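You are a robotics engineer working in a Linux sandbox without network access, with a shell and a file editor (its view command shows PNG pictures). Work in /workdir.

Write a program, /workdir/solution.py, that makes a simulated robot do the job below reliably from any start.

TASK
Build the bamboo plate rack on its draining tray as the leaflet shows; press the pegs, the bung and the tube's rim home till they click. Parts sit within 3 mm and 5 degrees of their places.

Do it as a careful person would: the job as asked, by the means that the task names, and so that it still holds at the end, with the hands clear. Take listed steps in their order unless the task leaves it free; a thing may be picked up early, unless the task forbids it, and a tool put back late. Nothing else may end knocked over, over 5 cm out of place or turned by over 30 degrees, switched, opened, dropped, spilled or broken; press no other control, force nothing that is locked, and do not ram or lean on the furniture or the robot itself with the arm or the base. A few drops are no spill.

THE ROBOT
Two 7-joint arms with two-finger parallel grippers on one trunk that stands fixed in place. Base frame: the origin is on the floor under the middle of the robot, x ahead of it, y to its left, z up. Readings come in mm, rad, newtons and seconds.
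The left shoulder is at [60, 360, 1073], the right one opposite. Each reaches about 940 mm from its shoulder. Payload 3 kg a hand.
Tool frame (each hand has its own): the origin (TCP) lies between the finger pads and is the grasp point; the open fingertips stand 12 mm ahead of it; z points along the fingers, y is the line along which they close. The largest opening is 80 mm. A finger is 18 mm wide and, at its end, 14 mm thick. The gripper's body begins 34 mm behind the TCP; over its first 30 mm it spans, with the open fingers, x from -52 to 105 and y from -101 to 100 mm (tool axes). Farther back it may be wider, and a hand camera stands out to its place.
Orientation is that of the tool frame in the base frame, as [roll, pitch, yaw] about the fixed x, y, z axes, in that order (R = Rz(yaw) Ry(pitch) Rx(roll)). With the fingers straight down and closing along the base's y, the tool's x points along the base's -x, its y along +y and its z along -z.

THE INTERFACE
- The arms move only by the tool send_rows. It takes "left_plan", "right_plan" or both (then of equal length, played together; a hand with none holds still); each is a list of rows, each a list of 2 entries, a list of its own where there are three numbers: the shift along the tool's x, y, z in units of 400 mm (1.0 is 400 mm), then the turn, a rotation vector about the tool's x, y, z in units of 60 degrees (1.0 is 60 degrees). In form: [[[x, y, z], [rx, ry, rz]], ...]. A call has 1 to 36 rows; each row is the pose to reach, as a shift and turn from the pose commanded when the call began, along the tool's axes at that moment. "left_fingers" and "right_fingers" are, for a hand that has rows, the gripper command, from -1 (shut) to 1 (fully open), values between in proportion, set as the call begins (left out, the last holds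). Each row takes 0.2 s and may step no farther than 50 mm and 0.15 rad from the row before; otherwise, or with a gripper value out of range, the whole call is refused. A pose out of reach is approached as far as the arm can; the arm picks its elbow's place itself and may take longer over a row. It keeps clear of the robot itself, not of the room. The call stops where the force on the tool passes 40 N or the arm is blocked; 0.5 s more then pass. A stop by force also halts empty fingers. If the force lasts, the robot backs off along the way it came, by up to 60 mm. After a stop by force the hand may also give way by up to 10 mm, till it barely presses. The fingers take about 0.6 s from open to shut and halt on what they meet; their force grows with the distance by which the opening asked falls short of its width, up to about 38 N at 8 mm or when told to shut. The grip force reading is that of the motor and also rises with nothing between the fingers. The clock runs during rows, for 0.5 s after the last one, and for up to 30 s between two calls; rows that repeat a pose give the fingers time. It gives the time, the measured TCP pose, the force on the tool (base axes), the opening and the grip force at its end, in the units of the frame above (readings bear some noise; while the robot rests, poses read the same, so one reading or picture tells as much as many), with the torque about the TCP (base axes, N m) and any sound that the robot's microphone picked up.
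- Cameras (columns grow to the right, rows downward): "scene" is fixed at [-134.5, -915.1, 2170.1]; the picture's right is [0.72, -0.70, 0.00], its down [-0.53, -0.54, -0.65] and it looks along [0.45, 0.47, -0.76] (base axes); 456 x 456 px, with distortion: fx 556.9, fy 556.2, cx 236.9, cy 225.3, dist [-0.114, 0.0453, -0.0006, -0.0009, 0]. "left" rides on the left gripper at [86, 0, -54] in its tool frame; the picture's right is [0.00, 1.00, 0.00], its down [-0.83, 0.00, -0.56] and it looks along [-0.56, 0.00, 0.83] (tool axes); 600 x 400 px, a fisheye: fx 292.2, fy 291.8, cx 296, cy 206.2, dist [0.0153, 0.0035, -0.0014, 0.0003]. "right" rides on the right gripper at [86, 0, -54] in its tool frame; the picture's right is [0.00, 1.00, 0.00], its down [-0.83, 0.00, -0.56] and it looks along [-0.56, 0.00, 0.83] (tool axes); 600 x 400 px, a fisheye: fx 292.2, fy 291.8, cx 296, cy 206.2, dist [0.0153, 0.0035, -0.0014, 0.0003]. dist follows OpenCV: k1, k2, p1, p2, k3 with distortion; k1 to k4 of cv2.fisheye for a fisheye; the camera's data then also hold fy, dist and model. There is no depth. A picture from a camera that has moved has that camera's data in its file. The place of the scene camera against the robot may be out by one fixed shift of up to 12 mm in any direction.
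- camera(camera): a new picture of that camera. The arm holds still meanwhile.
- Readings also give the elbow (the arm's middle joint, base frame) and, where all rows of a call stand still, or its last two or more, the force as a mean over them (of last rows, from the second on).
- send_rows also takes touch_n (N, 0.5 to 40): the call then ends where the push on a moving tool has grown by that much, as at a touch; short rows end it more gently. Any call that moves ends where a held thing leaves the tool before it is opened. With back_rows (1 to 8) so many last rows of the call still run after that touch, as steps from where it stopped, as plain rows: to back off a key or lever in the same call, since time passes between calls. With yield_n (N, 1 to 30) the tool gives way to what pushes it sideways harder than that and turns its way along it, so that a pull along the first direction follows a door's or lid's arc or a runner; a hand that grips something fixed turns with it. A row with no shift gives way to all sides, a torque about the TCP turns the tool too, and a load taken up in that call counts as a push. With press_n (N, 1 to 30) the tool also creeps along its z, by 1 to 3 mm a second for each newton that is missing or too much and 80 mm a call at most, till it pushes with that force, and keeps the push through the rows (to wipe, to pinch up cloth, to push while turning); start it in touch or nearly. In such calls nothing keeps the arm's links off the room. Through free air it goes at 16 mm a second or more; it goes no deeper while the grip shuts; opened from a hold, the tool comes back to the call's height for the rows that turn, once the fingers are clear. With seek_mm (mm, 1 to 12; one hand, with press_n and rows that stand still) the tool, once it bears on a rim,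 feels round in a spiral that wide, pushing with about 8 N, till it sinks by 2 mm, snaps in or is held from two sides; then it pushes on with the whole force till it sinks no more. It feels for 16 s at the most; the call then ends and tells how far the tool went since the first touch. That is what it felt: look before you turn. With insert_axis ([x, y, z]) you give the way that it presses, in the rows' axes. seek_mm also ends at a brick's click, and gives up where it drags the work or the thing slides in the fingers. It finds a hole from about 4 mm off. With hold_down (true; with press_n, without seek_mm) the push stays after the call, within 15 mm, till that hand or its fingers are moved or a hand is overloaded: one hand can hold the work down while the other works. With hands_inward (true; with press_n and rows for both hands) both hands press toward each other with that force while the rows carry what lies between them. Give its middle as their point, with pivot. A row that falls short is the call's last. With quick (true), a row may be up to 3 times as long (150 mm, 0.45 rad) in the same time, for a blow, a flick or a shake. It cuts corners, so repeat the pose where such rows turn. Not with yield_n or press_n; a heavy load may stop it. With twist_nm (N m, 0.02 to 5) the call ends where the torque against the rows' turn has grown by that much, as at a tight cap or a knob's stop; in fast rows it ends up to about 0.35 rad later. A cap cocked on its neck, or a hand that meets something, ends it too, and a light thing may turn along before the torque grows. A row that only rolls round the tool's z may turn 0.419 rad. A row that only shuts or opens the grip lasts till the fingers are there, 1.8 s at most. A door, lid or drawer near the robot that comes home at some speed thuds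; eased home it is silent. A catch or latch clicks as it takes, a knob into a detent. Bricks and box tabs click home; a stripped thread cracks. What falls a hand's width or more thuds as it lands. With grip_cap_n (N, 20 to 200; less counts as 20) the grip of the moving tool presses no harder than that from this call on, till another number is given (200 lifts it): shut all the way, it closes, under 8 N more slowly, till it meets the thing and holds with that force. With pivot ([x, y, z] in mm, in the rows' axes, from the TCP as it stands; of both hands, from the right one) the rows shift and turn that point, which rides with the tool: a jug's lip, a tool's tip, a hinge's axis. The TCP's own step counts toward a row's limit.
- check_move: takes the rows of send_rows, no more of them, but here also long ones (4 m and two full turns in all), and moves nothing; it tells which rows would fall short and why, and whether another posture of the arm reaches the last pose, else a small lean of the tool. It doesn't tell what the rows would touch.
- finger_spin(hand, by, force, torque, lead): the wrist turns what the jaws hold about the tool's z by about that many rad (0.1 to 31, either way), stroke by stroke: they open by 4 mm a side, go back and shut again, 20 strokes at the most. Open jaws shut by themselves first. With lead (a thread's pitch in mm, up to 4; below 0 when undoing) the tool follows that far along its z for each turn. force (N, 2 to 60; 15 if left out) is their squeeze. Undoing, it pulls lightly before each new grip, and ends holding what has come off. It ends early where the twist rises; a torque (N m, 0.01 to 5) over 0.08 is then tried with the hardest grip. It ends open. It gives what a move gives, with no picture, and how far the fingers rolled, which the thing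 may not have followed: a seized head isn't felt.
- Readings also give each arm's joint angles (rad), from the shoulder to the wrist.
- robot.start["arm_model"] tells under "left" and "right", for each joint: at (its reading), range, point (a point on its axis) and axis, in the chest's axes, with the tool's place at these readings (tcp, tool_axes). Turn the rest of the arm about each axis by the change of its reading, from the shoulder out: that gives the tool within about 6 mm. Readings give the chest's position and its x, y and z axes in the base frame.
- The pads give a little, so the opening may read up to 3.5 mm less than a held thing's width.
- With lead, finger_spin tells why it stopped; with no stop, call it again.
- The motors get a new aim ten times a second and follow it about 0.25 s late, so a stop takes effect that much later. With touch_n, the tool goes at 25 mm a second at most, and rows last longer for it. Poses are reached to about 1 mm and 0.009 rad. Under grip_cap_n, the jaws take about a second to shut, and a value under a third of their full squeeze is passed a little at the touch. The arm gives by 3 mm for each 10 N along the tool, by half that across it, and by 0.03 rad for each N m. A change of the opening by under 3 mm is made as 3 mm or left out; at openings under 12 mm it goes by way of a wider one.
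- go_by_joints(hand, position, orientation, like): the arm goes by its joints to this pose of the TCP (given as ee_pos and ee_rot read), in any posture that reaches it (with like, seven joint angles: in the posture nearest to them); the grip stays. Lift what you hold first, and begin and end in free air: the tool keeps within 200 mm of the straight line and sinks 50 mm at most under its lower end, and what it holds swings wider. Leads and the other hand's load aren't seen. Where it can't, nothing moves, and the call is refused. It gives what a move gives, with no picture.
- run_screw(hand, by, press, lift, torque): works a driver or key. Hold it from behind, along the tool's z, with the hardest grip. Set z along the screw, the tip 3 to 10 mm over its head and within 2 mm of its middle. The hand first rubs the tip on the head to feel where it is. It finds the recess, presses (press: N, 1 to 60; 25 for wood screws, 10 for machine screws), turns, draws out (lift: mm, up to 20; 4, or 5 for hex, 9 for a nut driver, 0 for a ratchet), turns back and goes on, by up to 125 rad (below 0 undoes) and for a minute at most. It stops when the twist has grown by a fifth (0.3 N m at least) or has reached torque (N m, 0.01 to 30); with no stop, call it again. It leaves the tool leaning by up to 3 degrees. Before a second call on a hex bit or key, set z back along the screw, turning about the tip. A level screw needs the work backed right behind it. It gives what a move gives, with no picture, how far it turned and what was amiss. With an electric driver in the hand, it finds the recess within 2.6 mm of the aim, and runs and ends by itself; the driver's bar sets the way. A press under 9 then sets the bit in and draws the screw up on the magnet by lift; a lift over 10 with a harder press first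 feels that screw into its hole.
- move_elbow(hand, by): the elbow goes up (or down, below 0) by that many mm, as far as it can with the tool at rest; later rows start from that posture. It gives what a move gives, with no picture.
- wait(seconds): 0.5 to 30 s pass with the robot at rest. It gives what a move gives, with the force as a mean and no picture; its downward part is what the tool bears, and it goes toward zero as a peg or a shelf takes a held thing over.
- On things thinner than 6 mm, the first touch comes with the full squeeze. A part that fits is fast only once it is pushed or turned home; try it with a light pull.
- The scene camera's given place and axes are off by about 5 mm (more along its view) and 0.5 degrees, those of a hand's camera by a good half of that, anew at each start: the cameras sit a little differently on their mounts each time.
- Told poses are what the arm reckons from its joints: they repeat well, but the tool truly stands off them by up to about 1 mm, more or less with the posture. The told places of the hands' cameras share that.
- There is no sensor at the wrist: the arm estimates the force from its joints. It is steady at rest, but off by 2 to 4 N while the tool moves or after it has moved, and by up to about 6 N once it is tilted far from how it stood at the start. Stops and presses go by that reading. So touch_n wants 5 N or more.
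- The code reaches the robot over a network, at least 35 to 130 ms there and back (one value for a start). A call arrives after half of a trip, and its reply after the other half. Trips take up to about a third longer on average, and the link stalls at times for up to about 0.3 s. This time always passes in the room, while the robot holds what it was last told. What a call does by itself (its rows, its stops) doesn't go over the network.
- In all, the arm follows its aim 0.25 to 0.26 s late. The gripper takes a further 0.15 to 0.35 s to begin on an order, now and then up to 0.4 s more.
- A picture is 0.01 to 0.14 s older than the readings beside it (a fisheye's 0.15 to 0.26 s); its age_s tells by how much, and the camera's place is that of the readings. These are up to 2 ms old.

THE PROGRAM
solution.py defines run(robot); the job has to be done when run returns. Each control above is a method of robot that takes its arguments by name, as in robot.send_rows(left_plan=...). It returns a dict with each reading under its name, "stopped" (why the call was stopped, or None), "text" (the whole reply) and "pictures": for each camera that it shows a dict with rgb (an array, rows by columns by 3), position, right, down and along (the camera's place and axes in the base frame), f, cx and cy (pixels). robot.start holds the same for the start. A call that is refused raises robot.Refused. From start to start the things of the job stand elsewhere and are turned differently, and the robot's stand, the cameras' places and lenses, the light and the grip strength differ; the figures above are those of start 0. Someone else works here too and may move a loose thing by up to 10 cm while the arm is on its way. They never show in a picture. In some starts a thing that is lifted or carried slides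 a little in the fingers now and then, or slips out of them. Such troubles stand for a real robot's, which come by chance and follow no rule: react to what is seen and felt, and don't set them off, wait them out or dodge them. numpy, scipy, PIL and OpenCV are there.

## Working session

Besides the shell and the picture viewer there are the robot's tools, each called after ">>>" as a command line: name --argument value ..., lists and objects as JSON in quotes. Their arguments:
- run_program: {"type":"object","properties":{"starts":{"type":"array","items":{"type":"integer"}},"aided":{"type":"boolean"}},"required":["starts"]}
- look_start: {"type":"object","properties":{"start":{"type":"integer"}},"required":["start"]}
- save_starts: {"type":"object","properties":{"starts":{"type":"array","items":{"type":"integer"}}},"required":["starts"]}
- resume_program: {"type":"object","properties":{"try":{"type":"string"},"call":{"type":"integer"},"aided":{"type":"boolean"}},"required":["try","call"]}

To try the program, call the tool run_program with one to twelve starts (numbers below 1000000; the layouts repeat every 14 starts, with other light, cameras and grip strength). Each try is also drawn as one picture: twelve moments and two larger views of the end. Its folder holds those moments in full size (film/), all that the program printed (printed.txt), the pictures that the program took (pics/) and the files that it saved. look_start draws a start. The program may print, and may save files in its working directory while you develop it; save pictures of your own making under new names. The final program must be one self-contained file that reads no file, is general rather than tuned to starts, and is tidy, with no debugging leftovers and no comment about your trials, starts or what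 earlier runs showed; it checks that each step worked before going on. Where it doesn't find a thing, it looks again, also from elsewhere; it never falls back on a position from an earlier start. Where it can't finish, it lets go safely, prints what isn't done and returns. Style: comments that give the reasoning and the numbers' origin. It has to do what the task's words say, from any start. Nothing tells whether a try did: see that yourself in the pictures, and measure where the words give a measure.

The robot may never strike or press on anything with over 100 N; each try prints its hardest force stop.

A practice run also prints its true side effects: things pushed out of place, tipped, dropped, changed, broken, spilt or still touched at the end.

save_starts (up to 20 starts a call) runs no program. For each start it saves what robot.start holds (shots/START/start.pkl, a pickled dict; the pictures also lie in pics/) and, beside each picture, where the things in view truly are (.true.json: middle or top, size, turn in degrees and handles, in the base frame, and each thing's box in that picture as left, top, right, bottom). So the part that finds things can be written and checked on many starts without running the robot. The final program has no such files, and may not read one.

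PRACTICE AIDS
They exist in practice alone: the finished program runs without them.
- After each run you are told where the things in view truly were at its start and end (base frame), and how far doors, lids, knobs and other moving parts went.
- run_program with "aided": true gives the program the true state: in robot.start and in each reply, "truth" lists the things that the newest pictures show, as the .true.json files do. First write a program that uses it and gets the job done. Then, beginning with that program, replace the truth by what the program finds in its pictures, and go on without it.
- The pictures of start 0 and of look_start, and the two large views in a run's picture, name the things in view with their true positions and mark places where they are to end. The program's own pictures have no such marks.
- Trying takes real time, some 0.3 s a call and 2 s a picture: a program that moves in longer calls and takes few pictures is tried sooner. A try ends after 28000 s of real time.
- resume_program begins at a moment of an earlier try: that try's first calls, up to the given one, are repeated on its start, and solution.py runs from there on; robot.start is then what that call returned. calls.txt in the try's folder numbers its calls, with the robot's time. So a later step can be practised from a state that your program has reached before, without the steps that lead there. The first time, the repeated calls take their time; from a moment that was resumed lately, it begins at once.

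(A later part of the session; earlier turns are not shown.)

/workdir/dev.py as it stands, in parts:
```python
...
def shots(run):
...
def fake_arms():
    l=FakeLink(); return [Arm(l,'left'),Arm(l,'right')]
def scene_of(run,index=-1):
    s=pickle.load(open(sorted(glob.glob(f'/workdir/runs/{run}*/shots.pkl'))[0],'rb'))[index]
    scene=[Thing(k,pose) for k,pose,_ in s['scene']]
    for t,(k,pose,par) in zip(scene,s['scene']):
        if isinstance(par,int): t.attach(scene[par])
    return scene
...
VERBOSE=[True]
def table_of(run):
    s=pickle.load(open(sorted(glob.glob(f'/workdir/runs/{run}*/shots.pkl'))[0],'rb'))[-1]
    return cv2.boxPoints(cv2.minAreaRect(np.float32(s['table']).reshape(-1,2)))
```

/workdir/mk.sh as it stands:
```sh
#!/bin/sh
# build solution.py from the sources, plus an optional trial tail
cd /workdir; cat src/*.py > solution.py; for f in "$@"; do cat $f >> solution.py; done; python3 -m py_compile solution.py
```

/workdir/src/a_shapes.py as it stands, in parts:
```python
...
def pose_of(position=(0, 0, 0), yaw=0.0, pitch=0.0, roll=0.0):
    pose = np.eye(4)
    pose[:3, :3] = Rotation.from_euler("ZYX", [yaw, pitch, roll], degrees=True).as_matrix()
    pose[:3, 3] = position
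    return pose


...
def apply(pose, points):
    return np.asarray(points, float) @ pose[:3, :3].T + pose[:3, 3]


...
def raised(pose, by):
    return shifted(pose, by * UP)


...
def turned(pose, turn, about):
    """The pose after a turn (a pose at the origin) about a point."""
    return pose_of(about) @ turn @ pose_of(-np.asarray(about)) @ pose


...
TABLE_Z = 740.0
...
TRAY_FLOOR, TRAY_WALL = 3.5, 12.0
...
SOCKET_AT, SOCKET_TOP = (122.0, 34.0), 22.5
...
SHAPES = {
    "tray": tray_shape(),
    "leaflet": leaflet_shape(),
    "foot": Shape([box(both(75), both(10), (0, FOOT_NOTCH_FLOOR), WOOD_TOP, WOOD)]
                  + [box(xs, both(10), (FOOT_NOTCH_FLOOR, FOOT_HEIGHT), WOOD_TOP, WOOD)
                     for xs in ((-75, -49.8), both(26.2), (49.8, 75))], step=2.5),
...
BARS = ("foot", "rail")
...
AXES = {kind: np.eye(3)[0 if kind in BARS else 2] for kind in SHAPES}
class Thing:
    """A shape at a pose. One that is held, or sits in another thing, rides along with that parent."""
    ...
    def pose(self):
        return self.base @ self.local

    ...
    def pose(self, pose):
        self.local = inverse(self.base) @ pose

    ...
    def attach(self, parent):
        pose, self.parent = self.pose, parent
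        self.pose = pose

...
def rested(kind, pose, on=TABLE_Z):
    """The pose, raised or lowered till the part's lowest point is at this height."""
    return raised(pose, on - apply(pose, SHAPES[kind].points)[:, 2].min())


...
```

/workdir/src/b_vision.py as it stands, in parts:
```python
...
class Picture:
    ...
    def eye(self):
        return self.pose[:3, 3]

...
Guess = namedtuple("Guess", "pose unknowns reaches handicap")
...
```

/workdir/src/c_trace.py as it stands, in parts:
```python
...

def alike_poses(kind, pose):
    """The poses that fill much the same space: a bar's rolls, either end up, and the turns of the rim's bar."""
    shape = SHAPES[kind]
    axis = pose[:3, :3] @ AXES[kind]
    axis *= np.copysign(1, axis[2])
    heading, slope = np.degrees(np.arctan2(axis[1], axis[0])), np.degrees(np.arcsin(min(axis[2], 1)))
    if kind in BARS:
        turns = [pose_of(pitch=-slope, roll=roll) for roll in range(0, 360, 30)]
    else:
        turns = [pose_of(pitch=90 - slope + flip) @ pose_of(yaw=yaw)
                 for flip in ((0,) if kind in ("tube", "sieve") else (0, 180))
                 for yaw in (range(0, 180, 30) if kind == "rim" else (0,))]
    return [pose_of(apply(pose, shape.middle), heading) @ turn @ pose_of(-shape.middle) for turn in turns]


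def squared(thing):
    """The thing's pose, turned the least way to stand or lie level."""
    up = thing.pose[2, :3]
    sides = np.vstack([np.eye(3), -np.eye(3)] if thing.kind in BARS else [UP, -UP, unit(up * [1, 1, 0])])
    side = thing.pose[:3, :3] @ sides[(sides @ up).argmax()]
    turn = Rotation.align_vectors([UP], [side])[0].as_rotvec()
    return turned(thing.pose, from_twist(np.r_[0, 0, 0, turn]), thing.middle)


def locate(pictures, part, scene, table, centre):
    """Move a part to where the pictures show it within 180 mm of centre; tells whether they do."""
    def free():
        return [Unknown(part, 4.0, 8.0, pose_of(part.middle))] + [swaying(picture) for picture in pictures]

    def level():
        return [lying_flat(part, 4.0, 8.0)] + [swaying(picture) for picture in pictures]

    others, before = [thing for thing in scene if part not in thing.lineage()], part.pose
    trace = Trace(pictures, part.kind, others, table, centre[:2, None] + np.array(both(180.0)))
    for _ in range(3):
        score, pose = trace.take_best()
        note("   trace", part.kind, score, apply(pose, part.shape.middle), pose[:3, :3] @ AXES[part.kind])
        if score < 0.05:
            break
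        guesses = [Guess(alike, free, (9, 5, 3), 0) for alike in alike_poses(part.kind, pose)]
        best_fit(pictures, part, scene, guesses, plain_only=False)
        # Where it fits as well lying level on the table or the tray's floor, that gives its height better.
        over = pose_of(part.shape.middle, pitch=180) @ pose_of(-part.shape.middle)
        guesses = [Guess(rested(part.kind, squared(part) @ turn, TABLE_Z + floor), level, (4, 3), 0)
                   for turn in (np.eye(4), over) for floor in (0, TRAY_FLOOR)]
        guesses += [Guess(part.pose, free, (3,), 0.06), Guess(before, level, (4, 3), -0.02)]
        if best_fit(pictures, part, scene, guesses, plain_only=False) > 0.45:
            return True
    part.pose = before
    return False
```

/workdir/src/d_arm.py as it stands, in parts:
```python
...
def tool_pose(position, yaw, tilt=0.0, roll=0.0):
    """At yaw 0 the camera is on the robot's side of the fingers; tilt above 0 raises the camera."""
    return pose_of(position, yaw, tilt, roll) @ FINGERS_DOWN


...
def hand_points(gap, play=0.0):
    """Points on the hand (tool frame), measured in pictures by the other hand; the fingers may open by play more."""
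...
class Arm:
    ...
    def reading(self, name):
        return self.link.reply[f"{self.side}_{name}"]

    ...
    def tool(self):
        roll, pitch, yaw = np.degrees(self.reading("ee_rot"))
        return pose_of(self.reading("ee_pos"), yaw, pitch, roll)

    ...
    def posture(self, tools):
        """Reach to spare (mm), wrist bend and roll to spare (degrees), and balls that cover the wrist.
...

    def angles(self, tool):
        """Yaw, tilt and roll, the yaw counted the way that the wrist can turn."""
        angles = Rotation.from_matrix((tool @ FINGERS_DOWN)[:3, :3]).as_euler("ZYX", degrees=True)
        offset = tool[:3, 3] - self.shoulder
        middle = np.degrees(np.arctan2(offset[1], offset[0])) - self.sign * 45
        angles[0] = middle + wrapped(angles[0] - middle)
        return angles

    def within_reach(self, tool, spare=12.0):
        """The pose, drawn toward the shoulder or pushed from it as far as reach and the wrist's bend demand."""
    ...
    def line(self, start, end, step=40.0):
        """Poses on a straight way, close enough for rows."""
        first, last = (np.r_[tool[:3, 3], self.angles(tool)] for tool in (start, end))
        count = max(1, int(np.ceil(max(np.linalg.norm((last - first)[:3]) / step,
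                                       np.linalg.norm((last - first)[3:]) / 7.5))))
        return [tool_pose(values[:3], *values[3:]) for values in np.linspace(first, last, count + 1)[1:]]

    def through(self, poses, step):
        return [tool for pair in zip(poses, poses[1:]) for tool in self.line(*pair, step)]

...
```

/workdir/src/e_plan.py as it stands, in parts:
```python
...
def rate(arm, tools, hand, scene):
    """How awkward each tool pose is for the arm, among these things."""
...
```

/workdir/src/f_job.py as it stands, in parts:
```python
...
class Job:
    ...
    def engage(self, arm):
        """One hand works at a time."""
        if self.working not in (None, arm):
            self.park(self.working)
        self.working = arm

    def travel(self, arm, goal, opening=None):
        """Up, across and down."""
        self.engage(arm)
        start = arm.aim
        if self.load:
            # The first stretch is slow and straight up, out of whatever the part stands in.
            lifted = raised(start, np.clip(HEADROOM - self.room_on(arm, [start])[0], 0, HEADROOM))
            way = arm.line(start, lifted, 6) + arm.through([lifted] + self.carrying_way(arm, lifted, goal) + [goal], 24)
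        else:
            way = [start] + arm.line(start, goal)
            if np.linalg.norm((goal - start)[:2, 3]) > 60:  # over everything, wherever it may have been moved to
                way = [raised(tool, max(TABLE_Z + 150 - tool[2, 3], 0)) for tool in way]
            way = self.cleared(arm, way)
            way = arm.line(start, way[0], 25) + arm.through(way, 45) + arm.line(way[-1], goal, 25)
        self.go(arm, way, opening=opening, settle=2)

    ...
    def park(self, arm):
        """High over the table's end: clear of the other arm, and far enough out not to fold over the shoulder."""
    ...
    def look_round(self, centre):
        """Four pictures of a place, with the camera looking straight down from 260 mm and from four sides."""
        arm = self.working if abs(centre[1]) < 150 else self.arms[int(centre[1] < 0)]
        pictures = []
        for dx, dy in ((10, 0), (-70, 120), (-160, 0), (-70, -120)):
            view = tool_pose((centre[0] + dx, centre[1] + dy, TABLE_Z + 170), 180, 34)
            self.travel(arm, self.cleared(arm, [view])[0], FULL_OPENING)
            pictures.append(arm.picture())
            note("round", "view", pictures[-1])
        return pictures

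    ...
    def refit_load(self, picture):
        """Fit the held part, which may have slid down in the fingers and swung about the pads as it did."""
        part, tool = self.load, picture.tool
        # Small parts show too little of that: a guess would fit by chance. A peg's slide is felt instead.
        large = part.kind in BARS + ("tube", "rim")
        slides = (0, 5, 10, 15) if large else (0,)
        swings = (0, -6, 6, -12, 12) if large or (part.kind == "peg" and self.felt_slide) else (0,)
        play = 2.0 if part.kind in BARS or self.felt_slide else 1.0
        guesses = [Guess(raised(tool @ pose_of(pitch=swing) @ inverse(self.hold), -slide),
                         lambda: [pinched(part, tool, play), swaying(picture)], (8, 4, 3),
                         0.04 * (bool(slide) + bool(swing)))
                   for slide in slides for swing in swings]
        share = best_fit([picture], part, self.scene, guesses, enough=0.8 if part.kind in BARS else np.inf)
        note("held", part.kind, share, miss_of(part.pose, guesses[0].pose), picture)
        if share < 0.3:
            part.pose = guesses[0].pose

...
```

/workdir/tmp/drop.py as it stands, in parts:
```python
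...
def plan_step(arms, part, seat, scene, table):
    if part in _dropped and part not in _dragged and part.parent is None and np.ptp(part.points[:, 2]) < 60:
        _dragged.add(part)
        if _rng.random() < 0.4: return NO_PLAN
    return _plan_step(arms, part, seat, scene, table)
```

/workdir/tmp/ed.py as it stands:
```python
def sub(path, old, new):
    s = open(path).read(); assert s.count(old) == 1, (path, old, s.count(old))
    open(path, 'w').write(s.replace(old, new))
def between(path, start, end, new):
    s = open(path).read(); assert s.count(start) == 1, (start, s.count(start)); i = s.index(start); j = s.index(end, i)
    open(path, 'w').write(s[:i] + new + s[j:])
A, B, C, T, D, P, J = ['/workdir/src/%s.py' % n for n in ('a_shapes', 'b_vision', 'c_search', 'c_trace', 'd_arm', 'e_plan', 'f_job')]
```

View /workdir/tmp/a.png

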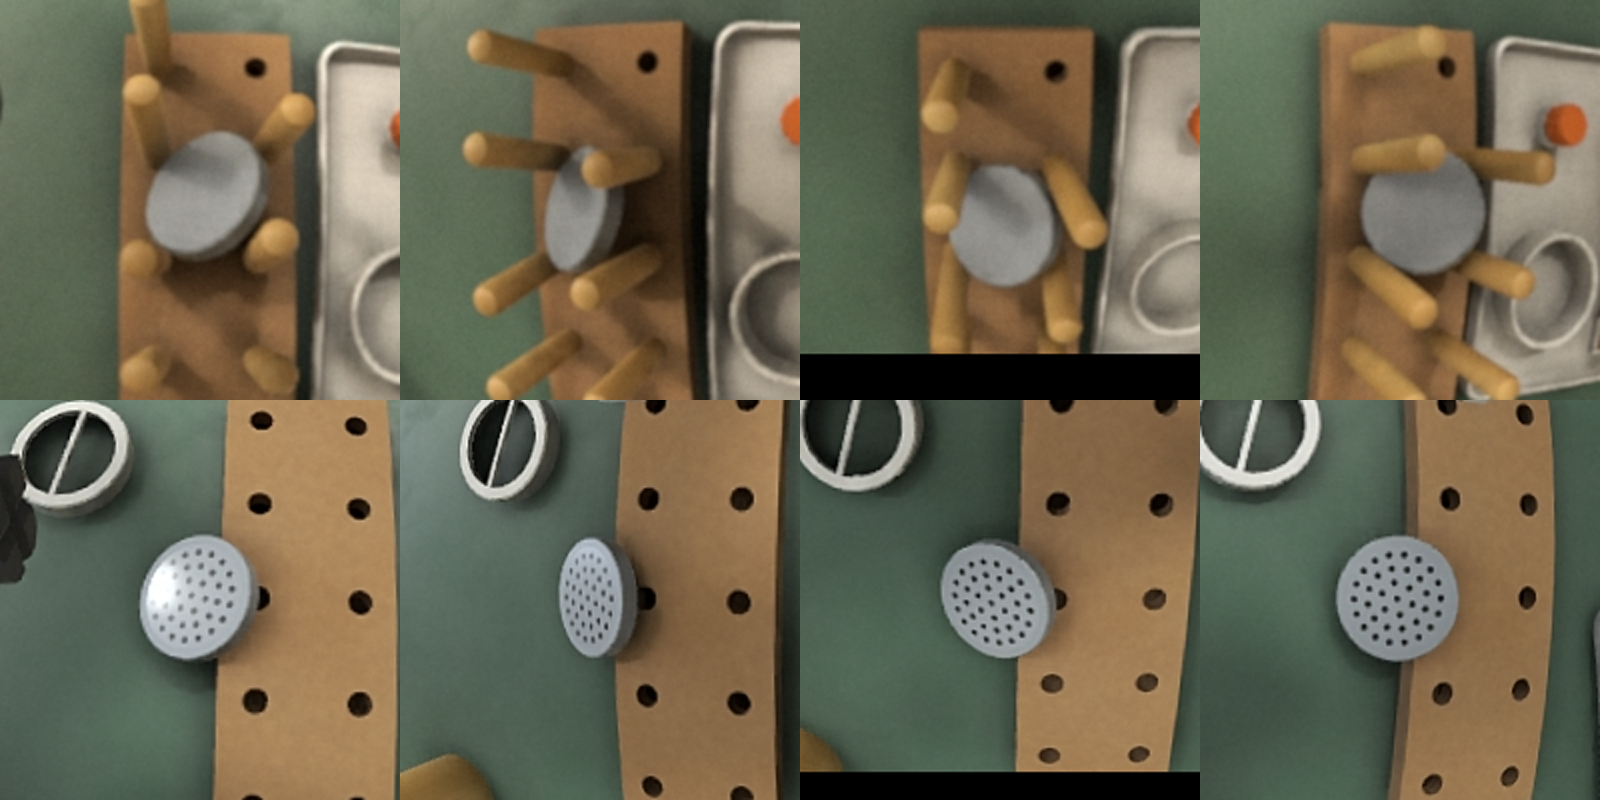

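```bash
cd /workdir && cat tmp/t_fall.py; cat > tmp/t_s.py <<'E'
from dev import *
import time
arms=fake_arms(); table=table_of('032_start26')
scene=scene_of('032_start24'); scene=[t for t in scene if t.kind not in('sieve','tube','rim')]
tray=scene[0]; seat=Thing('sieve',tray.pose@pose_of((*SOCKET_AT,TRAY_FLOOR)),parent=tray)
for xy in ((700,-450),(620,-400),(800,-450),(895,-380)):
    part=Thing('sieve',rested('sieve',pose_of((*xy,0),0,180)))
    for k in range(4):
        t=time.time(); p=plan_step(arms,part,seat,scene,table)
        if not p.arm: print(xy,'none'); break
        print(xy,k,p.arm.side,round(p.cost,2),p.arm.angles(part.pose@p.pick@p.hold),p.arm.angles(p.goal.pose@p.put@p.hold),p.hold[:3,3],p.goal.middle,p.goal.pose[2,:3],round(time.time()-t,1))
        if p.goal.parent: break
        part.pose=p.goal.pose
E
./py tmp/t_s.py
```

```text
"""share of fallen poses from which the planner gets a part to its seat"""
sys_path=__import__('sys').path; sys_path.insert(0,'/workdir/tmp')
from t_dry import *
rng=np.random.default_rng(int(sys.argv[1])); N=int(sys.argv[2]); KINDS=sys.argv[3].split(','); bad=[]; tally=Counter()
def fallen(job,part,seat):
    others=job.all_but(part)
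    for _ in range(200):
        at=part.middle+rng.random()*(seat.middle-part.middle)+rng.normal(size=3)*(45 if part.kind in('tube','peg','bung') else 20)
        k=part.kind; r=rng.random()
        turn=(pose_of(roll=rng.choice([0,90,180],p=[.65,.3,.05])) if k in BARS else pose_of(pitch=90) if k=='peg' else
              pose_of(pitch=rng.choice([0,90],p=[.3,.7])) if k=='tube' else pose_of(pitch=rng.choice([0,90,180],p=[.3,.4,.3])) if k=='bung' else
              pose_of(pitch=rng.choice([0,180],p=[.8,.2])) if k=='rim' else np.eye(4))
        pose=pose_of(at,rng.uniform(0,360))@turn@pose_of(-part.shape.middle)
        for floor in (0,TRAY_FLOOR,HOLDER_HEIGHT):
            t=Thing(k,rested(k,pose,TABLE_Z+floor+0.01))
            pts=np.vstack([t.points,t.middle+0.5*(t.points-t.middle)])
            if clearance(pts,0,others)>-0.1 and inside(job.table,t.middle)>10 and (not floor or any(inside(footprint(o),t.middle)>3 for o in others if o.kind==('tray' if floor<5 else 'holder'))): return t.pose
class Fall(Dry):
    def install(s,seat,parts):
        part=parts[0]
        if part.kind in KINDS and (part.kind!='peg' or rng.random()<0.2):
            if reach_cost(s.arms,seat)>1.5: s.pull_tray(seat)
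            before,par=part.pose,part.parent; part.attach(None)
            for _ in range(N):
                part.pose=before; pose=fallen(s,part,seat)
                if pose is None: continue
                part.pose=pose; t=time.time(); steps=[]
                for _ in range(6):
                    plan=plan_step(s.arms,part,seat,s.scene,s.table)
                    if not plan.arm or plan.goal.parent: break
                    part.pose=plan.goal.pose; steps.append(round(float(plan.cost),1))
                ok=bool(plan.arm and plan.goal.parent); tally[part.kind,ok]+=1
                if not ok:
                    print('NO',start,part.kind,apply(pose,part.shape.middle),pose[2,:3],'axis',pose[:3,:3]@AXES[part.kind],steps,'%.0fs'%(time.time()-t),flush=True)
                    part.pose=pose; bad.append((start,[(t.kind,t.pose,s.scene.index(t.parent) if t.parent else None) for t in s.scene],s.scene.index(part),seat.pose,s.scene.index(seat.parent)))
            part.pose=before; part.attach(par)
        return super().install(seat,parts)
for start in map(int,sys.argv[4:]):
    job=Fall(FakeLink().robot); job.scene,job.columns=scene_from(start); job.tray=job.scene[0]; job.table=table; job.out=[]
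    job.build(); pickle.dump(bad,open('tmp/bad%s.pkl'%sys.argv[1],'wb'))
print(sorted(tally.items()))
(700, -450) none
(620, -400) none
(800, -450) none
(895, -380) none
```

```bash
cd /workdir && cat > tmp/e1.py <<'E'
exec(open('/workdir/tmp/ed.py').read())
between(T, "def alike_poses(kind, pose):", "def squared(thing):", '''def ends_of(kind):
    """The turns that put either end up; the tube and the sieve are taken to be the right way up."""
    return (0,) if kind in ("tube", "sieve") else (0, 180)


def alike_poses(kind, pose):
    """The poses that fill much the same space: a bar's rolls, either end up, and the turns of the rim's bar."""
    shape = SHAPES[kind]
    axis, middle = pose[:3, :3] @ AXES[kind], apply(pose, shape.middle)
    axis *= np.copysign(1, axis[2])
    heading, slope = np.degrees(np.arctan2(axis[1], axis[0])), np.degrees(np.arcsin(min(axis[2], 1)))
    if kind in BARS:
        turns = [pose_of(pitch=-slope, roll=roll) for roll in range(0, 360, 30)]
    else:
        turns = [pose_of(pitch=90 - slope + flip) @ pose_of(yaw=yaw)
                 for flip in ends_of(kind) for yaw in (range(0, 180, 30) if kind == "rim" else (0,))]
    poses = [pose_of(middle, heading) @ turn @ pose_of(-shape.middle) for turn in turns]
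    if kind == "sieve":  # views from above hardly tell how a disc leans; on the tray's wall it is by some 20 degrees
        poses += [rested(kind, pose_of(middle, yaw, 20) @ pose_of(-shape.middle)) for yaw in range(0, 360, 60)]
    return poses


''')
sub(T, '''        over = pose_of(part.shape.middle, pitch=180) @ pose_of(-part.shape.middle)
        guesses = [Guess(rested(part.kind, squared(part) @ turn, TABLE_Z + floor), level, (4, 3), 0)
                   for turn in (np.eye(4), over) for floor in (0, TRAY_FLOOR)]''',
'''        ends = [turned(np.eye(4), pose_of(pitch=flip), part.shape.middle) for flip in ends_of(part.kind)]
        guesses = [Guess(rested(part.kind, squared(part) @ end, TABLE_Z + floor), level, (4, 3), 0)
                   for end in ends for floor in (0, TRAY_FLOOR)]''')
sub(J, "        if share < 0.3:\n            part.pose = guesses[0].pose", "        if share < 0.5:  # a guess can fit that well by chance\n            part.pose = guesses[0].pose")
E
python3 tmp/e1.py; cat > tmp/t_loc.py <<'E'
from dev import *
import time,re
def case(run,n,kind,verbose=True):
    S=shots(run); ps=[p for p in S if n-7<=p.number<=n and p.what=='round']; last=[p for p in S if p.number==n and p.what=='found'][0]
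    scene=last.scene; before=ps[0].scene
    idx=[i for i,t in enumerate(scene) if t.kind==kind]; i=max(idx,key=lambda i:np.linalg.norm(scene[i].pose-before[i].pose))
    part=scene[i]; logged=part.middle,part.pose[2,:3].copy(); part.attach(None); part.pose=before[i].pose
    VERBOSE[0]=verbose; t=time.time(); ok=locate(ps,part,scene,table_of(run),part.middle)
    print(run,n,kind,ok,part.middle,part.pose[2,:3],'logged',*logged,'%.0fs'%(time.time()-t),flush=True); return ps,part,scene
if __name__=='__main__':
    for a in sys.argv[1:]:
        run,n,kind=a.split(':'); case(run,int(n),kind)
E
./py tmp/t_loc.py 032_start16:545:sieve 032_start16:571:sieve 032_start24:505:sieve 032_start26:536:sieve 032_start22:781:sieve | cut -c1-200
```

```text
   trace sieve 0.90 [ 710.17 -250.85  762.2 ] [ 0.03 -0.84  0.54]
   fits sieve ((0.09 62.84) (0.65 142.69) (0.42 104.50) (0.45 101.32) (0.69 154.68) (0.70 153.26) (0.70 152.72))
   fits sieve ((0.57 97.14) (0.50 129.17) (0.70 154.61) (0.07 63.83))
032_start16 545 sieve True [ 710.32 -244.09  752.58] [-0.33 -0.16  0.93] logged [ 725.97 -216.89  744.61] [-0.  0.  1.] 2s
   trace sieve 0.83 [ 710.56 -250.84  763.96] [-0.14  0.9  -0.42]
   fits sieve ((0.08 63.40) (0.48 136.78) (0.44 94.88) (0.46 101.43) (0.60 137.66) (0.67 160.56) (0.69 165.02))
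   fits sieve ((0.61 97.58) (0.51 120.56) (0.69 162.96) (0.05 59.95))
032_start16 571 sieve True [ 710.41 -243.96  752.75] [-0.32  0.19  0.93] logged [ 725.97 -216.89  744.61] [-0.  0.  1.] 2s
   trace sieve 1.00 [ 722.45 -304.45  757.96] [-0.1   0.63 -0.77]
   fits sieve ((0.93 193.15) (0.94 187.14) (0.48 101.33) (0.54 105.41) (0.93 188.26) (0.93 187.20) (0.93 186.60))
   fits sieve ((0.54 91.21) (0.58 93.83) (0.93 188.88) (0.03 46.42))
032_start24 505 sieve True [ 723.09 -303.29  755.06] [-0.46  0.06  0.89] logged [ 723.1  -303.29  755.06] [-0.46  0.04  0.89] 2s
   trace sieve 0.99 [ 895.84 -380.67  745.21] [ 0.05 -0.01  1.  ]
   fits sieve ((0.93 162.06) (0.90 154.03) (0.91 153.85) (0.91 165.94) (0.89 149.60) (0.90 150.23) (0.93 163.96))
   fits sieve ((0.93 164.98) (0.73 167.11) (0.93 162.86) (0.03 152.20))
032_start26 536 sieve True [ 895.69 -380.47  744.5 ] [-0. -0.  1.] logged [ 895.7  -380.47  744.5 ] [ 0. -0. -1.] 2s
   trace sieve 0.94 [ 736.49 -193.94  777.41] [-0.37 -0.88  0.3 ]
   fits sieve ((0.37 99.27) (0.33 62.30) (0.35 69.14) (0.35 64.01) (0.22 73.36) (0.15 73.19) (0.07 64.77))
   fits sieve ((0.18 79.28) (0.21 84.51) (0.38 98.62) (0.00 0.00))
   trace sieve 0.54 [ 736.5  -182.13  767.64] [-0.34 -0.89  0.32]
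   fits sieve ((0.37 80.66) (0.18 71.84) (0.32 75.24) (0.34 70.50) (0.06 65.02) (0.08 43.84) (0.18 53.59))
   fits sieve ((0.08 72.80) (0.19 71.75) (0.35 83.97) (0.00 0.00))
   trace sieve 0.50 [767.74 -24.54 792.58] [0.05 0.99 0.16]
   fits sieve ((0.11 110.35) (0.08 47.01) (0.01 49.30) (0.02 40.84) (0.13 44.07) (0.03 25.22) (0.08 35.70))
   fits sieve ((0.02 15.13) (0.21 27.83) (0.04 26.55) (0.00 0.00))
032_start22 781 sieve False [ 732.89 -197.32  744.6 ] [-0. -0.  1.] logged [ 732.89 -197.32  744.6 ] [-0. -0.  1.] 5s
```

```bash
cd /workdir && cat > tmp/e2.py <<'E'
exec(open('/workdir/tmp/ed.py').read())
sub(J, '''            way = [start] + arm.line(start, goal)
            if np.linalg.norm((goal - start)[:2, 3]) > 60:''', '''            stops = [start, goal]
            # Turning a tilted hand sweeps the wrist past its straight posture, where the joints run to their ends.
            if abs(arm.angles(goal)[0] - arm.angles(start)[0]) > UNTILT[0]:
                stops[1:1] = [tool_pose(tool[:3, 3], arm.angles(tool)[0]) for tool in stops]
            way = [start] + arm.through(stops, 40)
            if np.linalg.norm((goal - start)[:2, 3]) > 60:''')
E
python3 tmp/e2.py; cat > tmp/x_a.py <<'E'

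UNTILT=[45]
def _run(robot):
    job=Job(robot); job.table=np.float32([[512,-690],[1090,-690],[1090,600],[512,600]])
    Arm.picture=lambda s: None
    rng=np.random.default_rng(3); out=[]
    for arm in job.arms: job.park(arm)
    for k in range(26):
        sign=-1 if k%3 else 1; arm=job.arms[int(sign<0)]
        c=np.array([rng.uniform(600,800),sign*rng.uniform(160,580),750])
        while True:
            g=tool_pose(c+[0,0,15],rng.uniform(0,360),rng.choice([-25,-10,0,20,34,45]))
            if rate(arm,g[None],hand_points(30),[])[0]<1.0: break
        res=[]
        for mode in (999,45):
            UNTILT[0]=mode; job.engage(arm); arm.fell_short=True; job.park(arm); job.working=arm
            try:
                job.look_round(c); q=arm.reading('joint angles')[2]
                job.travel(arm,raised(g,125)); res.append('ok %.2f %.2f %.2f'%(q,arm.reading('joint angles')[2],arm.reading('joint angles')[4]))
            except Trouble as e: res.append('FAIL')
        print(k,arm.side[0],c[:2].round(),arm.angles(g).round()[:2],*res,sep=' | ')
E
./mk.sh tmp/log.py tmp/x_a.py
```

```text
(no output)
```

>>> run_program --starts '[0]'

```text
start 0: the program ran to its end; ended at 1360 s after 530 calls; force stops 0; side effects: none; picture: runs/033_start0/film.png
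truly, at the start (base frame, mm): draining tray middle [781.0, -101.0, 751.0], turned -109.0 degrees; rack foot middle [652.0, 159.0, 752.0], turned -179.0 degrees; rack rail middle [743.0, 415.0, 751.0], turned 12.0 degrees; rack foot middle [771.0, 211.0, 752.0], turned 169.0 degrees; rack rail middle [684.0, 320.0, 751.0], turned -165.0 degrees; drain sieve middle [923.0, -425.0, 744.0], turned 175.0 degrees; chopstick tube middle [851.0, -526.0, 792.0], turned 49.0 degrees; rack peg middle [651.0, -349.0, 784.0], turned -82.0 degrees; rack peg middle [694.0, -343.0, 784.0], turned -82.0 degrees; rack peg middle [738.0, -336.0, 784.0], turned -82.0 degrees; rack peg middle [781.0, -330.0, 784.0], turned -82.0 degrees; rack peg middle [825.0, -323.0, 784.0], turned -82.0 degrees; rack peg middle [657.0, -393.0, 784.0], turned -82.0 degrees; rack peg middle [701.0, -386.0, 784.0], turned -82.0 degrees; rack peg middle [744.0, -380.0, 784.0], turned -82.0 degrees; rack peg middle [788.0, -373.0, 784.0], turned -82.0 degrees
truly, at the end (base frame, mm): draining tray middle [781.0, -101.0, 751.0], turned -109.0 degrees; rack foot middle [652.0, 159.0, 752.0], turned -179.0 degrees; rack rail middle [743.0, 415.0, 751.0], turned 12.0 degrees; rack foot middle [771.0, 211.0, 752.0], turned 169.0 degrees; rack rail middle [684.0, 320.0, 751.0], turned -165.0 degrees; drain sieve middle [923.0, -425.0, 744.0], turned 175.0 degrees; chopstick tube middle [851.0, -526.0, 792.0], turned 49.0 degrees; rack peg middle [651.0, -349.0, 784.0], turned -82.0 degrees; rack peg middle [694.0, -343.0, 784.0], turned -82.0 degrees; rack peg middle [738.0, -336.0, 784.0], turned -82.0 degrees; rack peg middle [781.0, -330.0, 784.0], turned -82.0 degrees; rack peg middle [825.0,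 -323.0, 784.0], turned -82.0 degrees; rack peg middle [657.0, -393.0, 784.0], turned -82.0 degrees; rack peg middle [701.0, -386.0, 784.0], turned -82.0 degrees; rack peg middle [744.0, -380.0, 784.0], turned -82.0 degrees; rack peg middle [788.0, -373.0, 784.0], turned -82.0 degrees
0 | l | [617. 259.] | [-72.  45.] | ok 0.67 0.51 -0.82 | ok 0.58 0.30 -0.72
1 | r | [ 619. -342.] | [172.  20.] | ok -2.46 -2.35 -1.00 | FAIL
2 | r | [ 632. -469.] | [41. -0.] | FAIL | FAIL
3 | l | [703. 341.] | [-149.   -0.] | ok -0.58 -0.45 0.32 | ok -0.56 -0.54 0.39
4 | r | [ 748. -562.] | [102. -10.] | ok 0.87 0.57 -0.31 | ok 0.80 0.53 -0.27
5 | r | [ 739. -283.] | [ 1. 20.] | ok 0.23 -0.01 0.04 | FAIL
6 | l | [795. 285.] | [-149.   45.] | ok 0.07 -0.27 -1.20 | ok -0.17 -0.68 -0.71
7 | r | [ 694. -485.] | [ 11. -10.] | FAIL | ok 0.91 0.53 -0.33
8 | r | [ 675. -198.] | [-25.  45.] | ok -0.04 0.04 0.37 | ok -0.25 0.39 0.13
9 | l | [726. 285.] | [-93. -10.] | ok -0.55 -0.22 0.39 | ok -0.59 -0.25 0.41
10 | r | [ 744. -252.] | [-61.  45.] | ok 0.15 -0.02 0.67 | ok 0.08 0.22 0.50
11 | r | [ 737. -504.] | [154.  20.] | ok 0.90 0.68 -0.96 | ok 0.80 0.45 -0.73
12 | l | [752. 529.] | [37. 20.] | ok 0.16 -0.83 0.80 | ok 0.15 -0.26 0.33
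13 | r | [ 679. -361.] | [53. 45.] | ok 0.30 -0.05 -0.48 | FAIL
14 | r | [ 740. -283.] | [-46. -25.] | ok 0.22 -0.45 -0.26 | FAIL
15 | l | [712. 328.] | [-139.  -10.] | ok -0.60 -0.30 0.33 | ok -0.58 -0.40 0.40
16 | r | [ 639. -236.] | [-28.  -0.] | ok 0.08 -0.33 0.19 | ok -0.02 0.54 -0.33
17 | r | [ 770. -231.] | [-13. -10.] | ok 0.20 -0.07 -0.04 | ok 0.12 -0.03 -0.08
18 | l | [725. 415.] | [-11.  20.] | ok -0.32 -1.08 0.77 | ok -0.25 -0.83 0.54
19 | r | [ 758. -183.] | [133.  34.] | ok 0.10 0.08 -0.91 | ok 0.03 0.10 -0.92
20 | r | [ 617. -241.] | [77. 20.] | ok 0.19 -0.12 -0.32 | ok 0.11 0.75 -0.75
21 | l | [625. 285.] | [-54.  20.] | ok 0.93 0.74 -0.64 | ok -1.14 -0.80 0.20
22 | r | [ 742. -250.] | [133. -25.] | ok 0.13 0.60 -0.12 | ok 0.06 0.64 -0.15
23 | r | [ 734. -441.] | [178. -10.] | FAIL | ok 0.76 0.82 -0.65
24 | l | [625. 362.] | [-167.   34.] | ok 1.21 1.00 -1.81 | ok -0.13 -0.37 0.41
25 | r | [ 679. -168.] | [190.  34.] | ok 0.01 0.17 -1.31 | ok -0.19 0.04 -1.22
```

```bash
cd /workdir && grep -n "short by\|round view" runs/033_start0/log.txt | grep -B3 "short by" | cut -c1-230 | awk 'NR<=60' | sed 's/right hand out of reach, approached as far as the arm can//; s/(1 is at the shoulder)//; s/F\[[^]]*\]//'; cat > tmp/t_v.py <<'E'
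from dev import *
arm=fake_arms()[1]
for c in ((619,-342),(632,-469),(739,-283),(748,-562),(758,-183),(850,-400),(560,-200)):
    print(c,[ (tuple(v[:2,3].round()),round(float(arm.posture(v)[1])-33)) for dx,dy in ((10, 0), (-70, 120), (-160, 0), (-70, -120)) for v in [arm.within_reach(tool_pose((c[0]+dx,c[1]+dy,910),180,34))]])
E
./py tmp/t_v.py | sed 's/np.float64//g'
```

```text
51:round view None
53:round view None
55:round view None
56:   #40 t106.9 send r n8  p[ 579.2 -410.5  900.5]  q3=-2.85 gap80.0 : row 3 (row 3: joint 1, 3, 7 at its end ; short by 10.0 mm and 
57:   #41 t107.9 send r n6  p[ 576.8 -409.2  932.7]  q3=-2.82 gap80.0 : row 2 (row 2: joint 1, 3, 7 at its end ; short by 13.0 mm and 
--
64:round view None
66:round view None
68:round view None
69:   #49 t130.2 send r n20  p[ 586.3 -544.5  903.7]  q3=-0.68 gap80.0 : row 9 (row 9: joint 5, 6 at its end ; short by 6.0 mm and 0.1
70:   #50 t131.0 send r n6  p[ 586.3 -544.3  906. ]  q3=-0.68 gap80.0 : row 1 (row 1: joint 5, 6 at its end ; short by 19.0 mm and 0.0
71:   #51 t131.7 send r n4  p[ 586.9 -543.7  906.9]  q3=-0.69 gap80.0 : row 1 (row 1: joint 5, 6 at its end ; short by 29.0 mm and 0.0
--
77:round view None
79:round view None
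81:round view None
82:   #58 t152.6 send r n20  p[ 561.  -587.5  909.8]  q3=0.03 gap80.0 : row 4 (row 4: joint 5, 6 at its end ; short by 1.0 mm and 0.12
83:   #59 t153.5 send r n6  p[ 560.3 -587.3  918.3]  q3=0.02 gap80.0 : row 1 (row 1: joint 5, 6 at its end ; short by 11.0 mm and 0.01
84:   #60 t154.2 send r n4  p[ 571.4 -575.6  924.9]  q3=0.01 gap80.0 : row 1 (row 1: joint 5, 6 at its end ; short by 20.0 mm and 0.01
--
162:round view None
164:round view None
166:round view None
167:   #119 t302.9 send r n20  p[ 667.7 -403.3  909. ]  q3=-0.20 gap80.0 : row 4 (row 4: joint 5, 6 at its end ; short by 1.0 mm and 0
168:   #120 t303.6 send r n6  p[ 667.4 -402.9  918.4]  q3=-0.21 gap80.0 : row 1 (row 1: joint 5, 6 at its end ; short by 11.0 mm and 0
169:   #121 t304.4 send r n4  p[ 663.6 -418.2  928.4]  q3=-0.20 gap80.0 : row 1 (row 1: joint 5, 6 at its end ; short by 11.0 mm and 0
--
206:round view None
208:round view None
210:round view None
211:   #151 t377.5 send r n20  p[ 639.6 -579.   906.2]  q3=-0.47 gap80.0 : row 7 (row 7: joint 5, 6 at its end ; short by 5.0 mm and 0
212:   #152 t378.3 send r n6  p[ 637.6 -578.9  915.2]  q3=-0.48 gap80.0 : row 1 (row 1: joint 5, 6 at its end ; short by 12.0 mm and 0
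213:   #153 t379.0 send r n3  p[ 640.1 -569.7  922.8]  q3=-0.49 gap80.0 : row 1 (row 1: joint 5, 6 at its end ; short by 25.0 mm and 0.0 
--
392:round view None
394:round view None
396:round view None
397:   #285 t730.5 send r n20  p[ 608.5 -481.6  909.5]  q3=-0.12 gap80.0 : row 4 (row 4: joint 5, 6 at its end ; short by 1.0 mm and 0
398:   #286 t731.2 send r n6  p[ 606.9 -481.3  917.7]  q3=-0.12 gap80.0 : row 1 (row 1: joint 5, 6 at its end ; short by 11.0 mm and 0
399:   #287 t732.0 send r n3  p[ 609.  -481.7  921.1]  q3=-0.12 gap80.0 : row 1 (row 1: joint 5, 6 at its end ; short by 27.0 mm and 0
--
419:round view None
421:round view None
423:round view None
424:   #304 t780.6 send r n20  p[ 668.8 -402.3  909.4]  q3=-0.20 gap80.0 : row 4 (row 4: joint 5, 6 at its end ; short by 1.0 mm and 0
425:   #305 t781.4 send r n6  p[ 667.1 -402.   917. ]  q3=-0.20 gap80.0 : row 1 (row 1: joint 5, 6 at its end ; short by 11.0 mm and 0
426:   #306 t782.1 send r n4  p[ 664.6 -417.5  928.3]  q3=-0.19 gap80.0 : row 1 (row 1: joint 5, 6 at its end ; short by 11.0 mm and 0
--
663:round view None
665:round view None
667:round view None
668:   #480 t1235.7 send r n10  p[ 672.7 -546.3  908.5]  q3=-0.26 gap80.0 : row 2 (row 2: joint 6 at its end ; short by 6.0 mm and 0.0
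669:   #481 t1236.6 send r n6  p[ 671.4 -546.3  938.6]  q3=0.04 gap80.0 : row 2 (row 2: joint 5, 6 at its end ; short by 10.0 mm and 0
670:   #482 t1237.6 send r n2  p[ 662.6 -513.8  971.1]  q3=0.02 gap80.0 : row 2 (row 2: joint 5, 6 at its end ; short by 24.0 mm and 0
(619, -342) [(((629.0), (-342.0)), -12), (((549.0), (-222.0)), -13), (((459.0), (-342.0)), -23), (((549.0), (-462.0)), -15)]
(632, -469) [(((642.0), (-469.0)), -9), (((562.0), (-349.0)), -17), (((472.0), (-469.0)), -19), (((562.0), (-589.0)), -6)]
(739, -283) [(((749.0), (-283.0)), 0), (((669.0), (-163.0)), -2), (((579.0), (-283.0)), -14), (((669.0), (-403.0)), -8)]
(748, -562) [(((758.0), (-562.0)), 5), (((678.0), (-442.0)), -7), (((588.0), (-562.0)), -7), (((678.0), (-682.0)), 7)]
(758, -183) [(((768.0), (-183.0)), 5), (((688.0), (-63.0)), 6), (((598.0), (-183.0)), -8), (((688.0), (-303.0)), -6)]
(850, -400) [(((860.0), (-400.0)), 12), (((780.0), (-280.0)), 3), (((690.0), (-400.0)), -6), (((780.0), (-520.0)), 6)]
(560, -200) [(((570.0), (-200.0)), -11), (((490.0), (-80.0)), -4), (((400.0), (-200.0)), -14), (((490.0), (-320.0)), -21)]
```

```bash
cd /workdir && cat > tmp/e3.py <<'E'
exec(open('/workdir/tmp/ed.py').read())
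sub(D, '''    def angles(self, tool):''', '''    def heading(self, point):
        """The direction from the shoulder to a point, seen from above."""
        return np.degrees(np.arctan2(point[1] - self.shoulder[1], point[0] - self.shoulder[0]))

    def angles(self, tool):''')
sub(D, '''        offset = tool[:3, 3] - self.shoulder
        middle = np.degrees(np.arctan2(offset[1], offset[0])) - self.sign * 45
''', '''        middle = self.heading(tool[:3, 3]) - self.sign * 45
''')
sub(D, '''        offset = tool[:3, 3] - self.shoulder
        heading = float(-self.sign * np.arctan2(offset[1], offset[0]))
''', '''        heading = float(-self.sign * np.radians(self.heading(tool[:3, 3])))
''')
sub(J, '''            view = tool_pose((centre[0] + dx, centre[1] + dy, TABLE_Z + 170), 180, 34)
''', '''            spot = (centre[0] + dx, centre[1] + dy, TABLE_Z + 170)
            view = tool_pose(spot, arm.heading(spot) + 180, 34)  # tilted in the arm's plane, or the arm would twist
''')
E
python3 tmp/e3.py; sed -i 's/range(26)/range(36)/' tmp/x_a.py; ./mk.sh tmp/log.py tmp/x_a.py
```

```text
(no output)
```

>>> run_program --starts '[0]'

```text
start 0: the program ran to its end; ended at 1912 s after 726 calls; force stops 0; side effects: none; picture: runs/034_start0/film.png
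truly, at the start (base frame, mm): draining tray middle [781.0, -101.0, 751.0], turned -109.0 degrees; rack foot middle [652.0, 159.0, 752.0], turned -179.0 degrees; rack rail middle [743.0, 415.0, 751.0], turned 12.0 degrees; rack foot middle [771.0, 211.0, 752.0], turned 169.0 degrees; rack rail middle [684.0, 320.0, 751.0], turned -165.0 degrees; drain sieve middle [923.0, -425.0, 744.0], turned 175.0 degrees; chopstick tube middle [851.0, -526.0, 792.0], turned 49.0 degrees; rack peg middle [651.0, -349.0, 784.0], turned -82.0 degrees; rack peg middle [694.0, -343.0, 784.0], turned -82.0 degrees; rack peg middle [738.0, -336.0, 784.0], turned -82.0 degrees; rack peg middle [781.0, -330.0, 784.0], turned -82.0 degrees; rack peg middle [825.0, -323.0, 784.0], turned -82.0 degrees; rack peg middle [657.0, -393.0, 784.0], turned -82.0 degrees; rack peg middle [701.0, -386.0, 784.0], turned -82.0 degrees; rack peg middle [744.0, -380.0, 784.0], turned -82.0 degrees; rack peg middle [788.0, -373.0, 784.0], turned -82.0 degrees
truly, at the end (base frame, mm): draining tray middle [781.0, -101.0, 751.0], turned -109.0 degrees; rack foot middle [652.0, 159.0, 752.0], turned -179.0 degrees; rack rail middle [743.0, 415.0, 751.0], turned 12.0 degrees; rack foot middle [771.0, 211.0, 752.0], turned 169.0 degrees; rack rail middle [684.0, 320.0, 751.0], turned -165.0 degrees; drain sieve middle [923.0, -425.0, 744.0], turned 175.0 degrees; chopstick tube middle [851.0, -526.0, 792.0], turned 49.0 degrees; rack peg middle [651.0, -349.0, 784.0], turned -82.0 degrees; rack peg middle [694.0, -343.0, 784.0], turned -82.0 degrees; rack peg middle [738.0, -336.0, 784.0], turned -82.0 degrees; rack peg middle [781.0, -330.0, 784.0], turned -82.0 degrees; rack peg middle [825.0,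 -323.0, 784.0], turned -82.0 degrees; rack peg middle [657.0, -393.0, 784.0], turned -82.0 degrees; rack peg middle [701.0, -386.0, 784.0], turned -82.0 degrees; rack peg middle [744.0, -380.0, 784.0], turned -82.0 degrees; rack peg middle [788.0, -373.0, 784.0], turned -82.0 degrees
r | [ 748. -562.] | [102. -10.] | ok 0.28 0.46 -0.20 | ok 0.15 0.37 -0.13
5 | r | [ 739. -283.] | [ 1. 20.] | FAIL | ok 0.00 0.12 -0.06
6 | l | [795. 285.] | [-149.   45.] | ok 0.34 -0.26 -1.22 | ok 0.23 -0.28 -1.19
7 | r | [ 694. -485.] | [ 11. -10.] | ok 0.04 0.11 0.05 | ok -0.05 0.18 -0.03
8 | r | [ 675. -198.] | [-25.  45.] | ok -0.02 0.01 0.39 | ok -0.68 -0.01 0.40
9 | l | [726. 285.] | [-93. -10.] | ok 0.12 0.22 0.07 | ok -0.00 0.24 0.06
10 | r | [ 744. -252.] | [-61.  45.] | ok 0.10 -0.07 0.71 | ok 0.02 0.19 0.52
11 | r | [ 737. -504.] | [154.  20.] | ok 0.24 0.47 -0.75 | ok 0.11 0.26 -0.53
12 | l | [752. 529.] | [37. 20.] | ok 0.06 -0.34 0.39 | ok -0.04 -0.14 0.24
13 | r | [ 679. -361.] | [53. 45.] | ok -0.25 -0.29 -0.33 | ok -0.43 0.12 -0.58
14 | r | [ 740. -283.] | [-46. -25.] | ok 0.07 -0.51 -0.19 | ok 0.04 -0.32 -0.40
15 | l | [712. 328.] | [-139.  -10.] | ok -0.07 0.40 -0.13 | ok -0.13 0.34 -0.09
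16 | r | [ 639. -236.] | [-28.  -0.] | ok 0.25 0.02 -0.01 | ok -0.83 -0.09 0.05
17 | r | [ 770. -231.] | [-13. -10.] | ok 0.23 -0.07 -0.05 | ok 0.14 -0.04 -0.07
18 | l | [725. 415.] | [-11.  20.] | ok -0.09 -0.42 0.20 | ok -0.12 -0.13 0.00
19 | r | [ 758. -183.] | [133.  34.] | ok 0.20 0.06 -0.89 | ok 0.09 0.10 -0.92
20 | r | [ 617. -241.] | [77. 20.] | ok 1.25 1.02 -0.93 | ok -0.96 -0.04 -0.36
21 | l | [625. 285.] | [-54.  20.] | ok 0.70 0.60 -0.56 | ok -0.46 0.07 -0.30
22 | r | [ 742. -250.] | [133. -25.] | ok 0.07 0.57 -0.09 | ok -0.01 0.61 -0.12
23 | r | [ 734. -441.] | [178. -10.] | FAIL | ok 0.03 0.56 -0.43
24 | l | [625. 362.] | [-167.   34.] | ok 0.75 0.62 -1.76 | ok -0.54 -0.66 -0.19
25 | r | [ 679. -168.] | [190.  34.] | ok -0.00 0.00 -1.23 | ok -0.58 -0.14 -1.00
26 | r | [ 641. -471.] | [140.  45.] | ok -0.26 0.04 -1.90 | ok -0.38 -0.97 0.09
27 | l | [782. 325.] | [34. -0.] | ok 0.27 -0.21 0.17 | ok 0.12 -0.20 0.17
28 | r | [ 709. -547.] | [-57.  34.] | ok 0.20 -0.07 0.38 | ok 0.07 -0.01 0.33
29 | r | [ 763. -504.] | [91. 34.] | ok 0.29 -0.01 -0.73 | ok 0.13 -0.04 -0.72
30 | l | [696. 304.] | [-137.  -10.] | ok -0.10 0.38 -0.09 | ok -0.17 0.31 -0.05
31 | r | [ 621. -346.] | [140.  20.] | ok 1.24 1.16 -1.32 | ok -0.82 -0.68 -0.16
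32 | r | [ 741. -197.] | [61. -0.] | ok 0.11 0.20 -0.16 | ok -0.02 0.26 -0.20
33 | l | [681. 439.] | [71. 45.] | ok -0.54 -0.94 1.20 | ok -0.31 -0.07 0.65
34 | r | [ 649. -222.] | [101.  45.] | ok 0.12 0.14 -0.91 | ok -0.81 -0.12 -0.79
35 | r | [ 668. -255.] | [193.  20.] | ok -0.04 0.85 -0.98 | ok -0.69 0.57 -0.66
```

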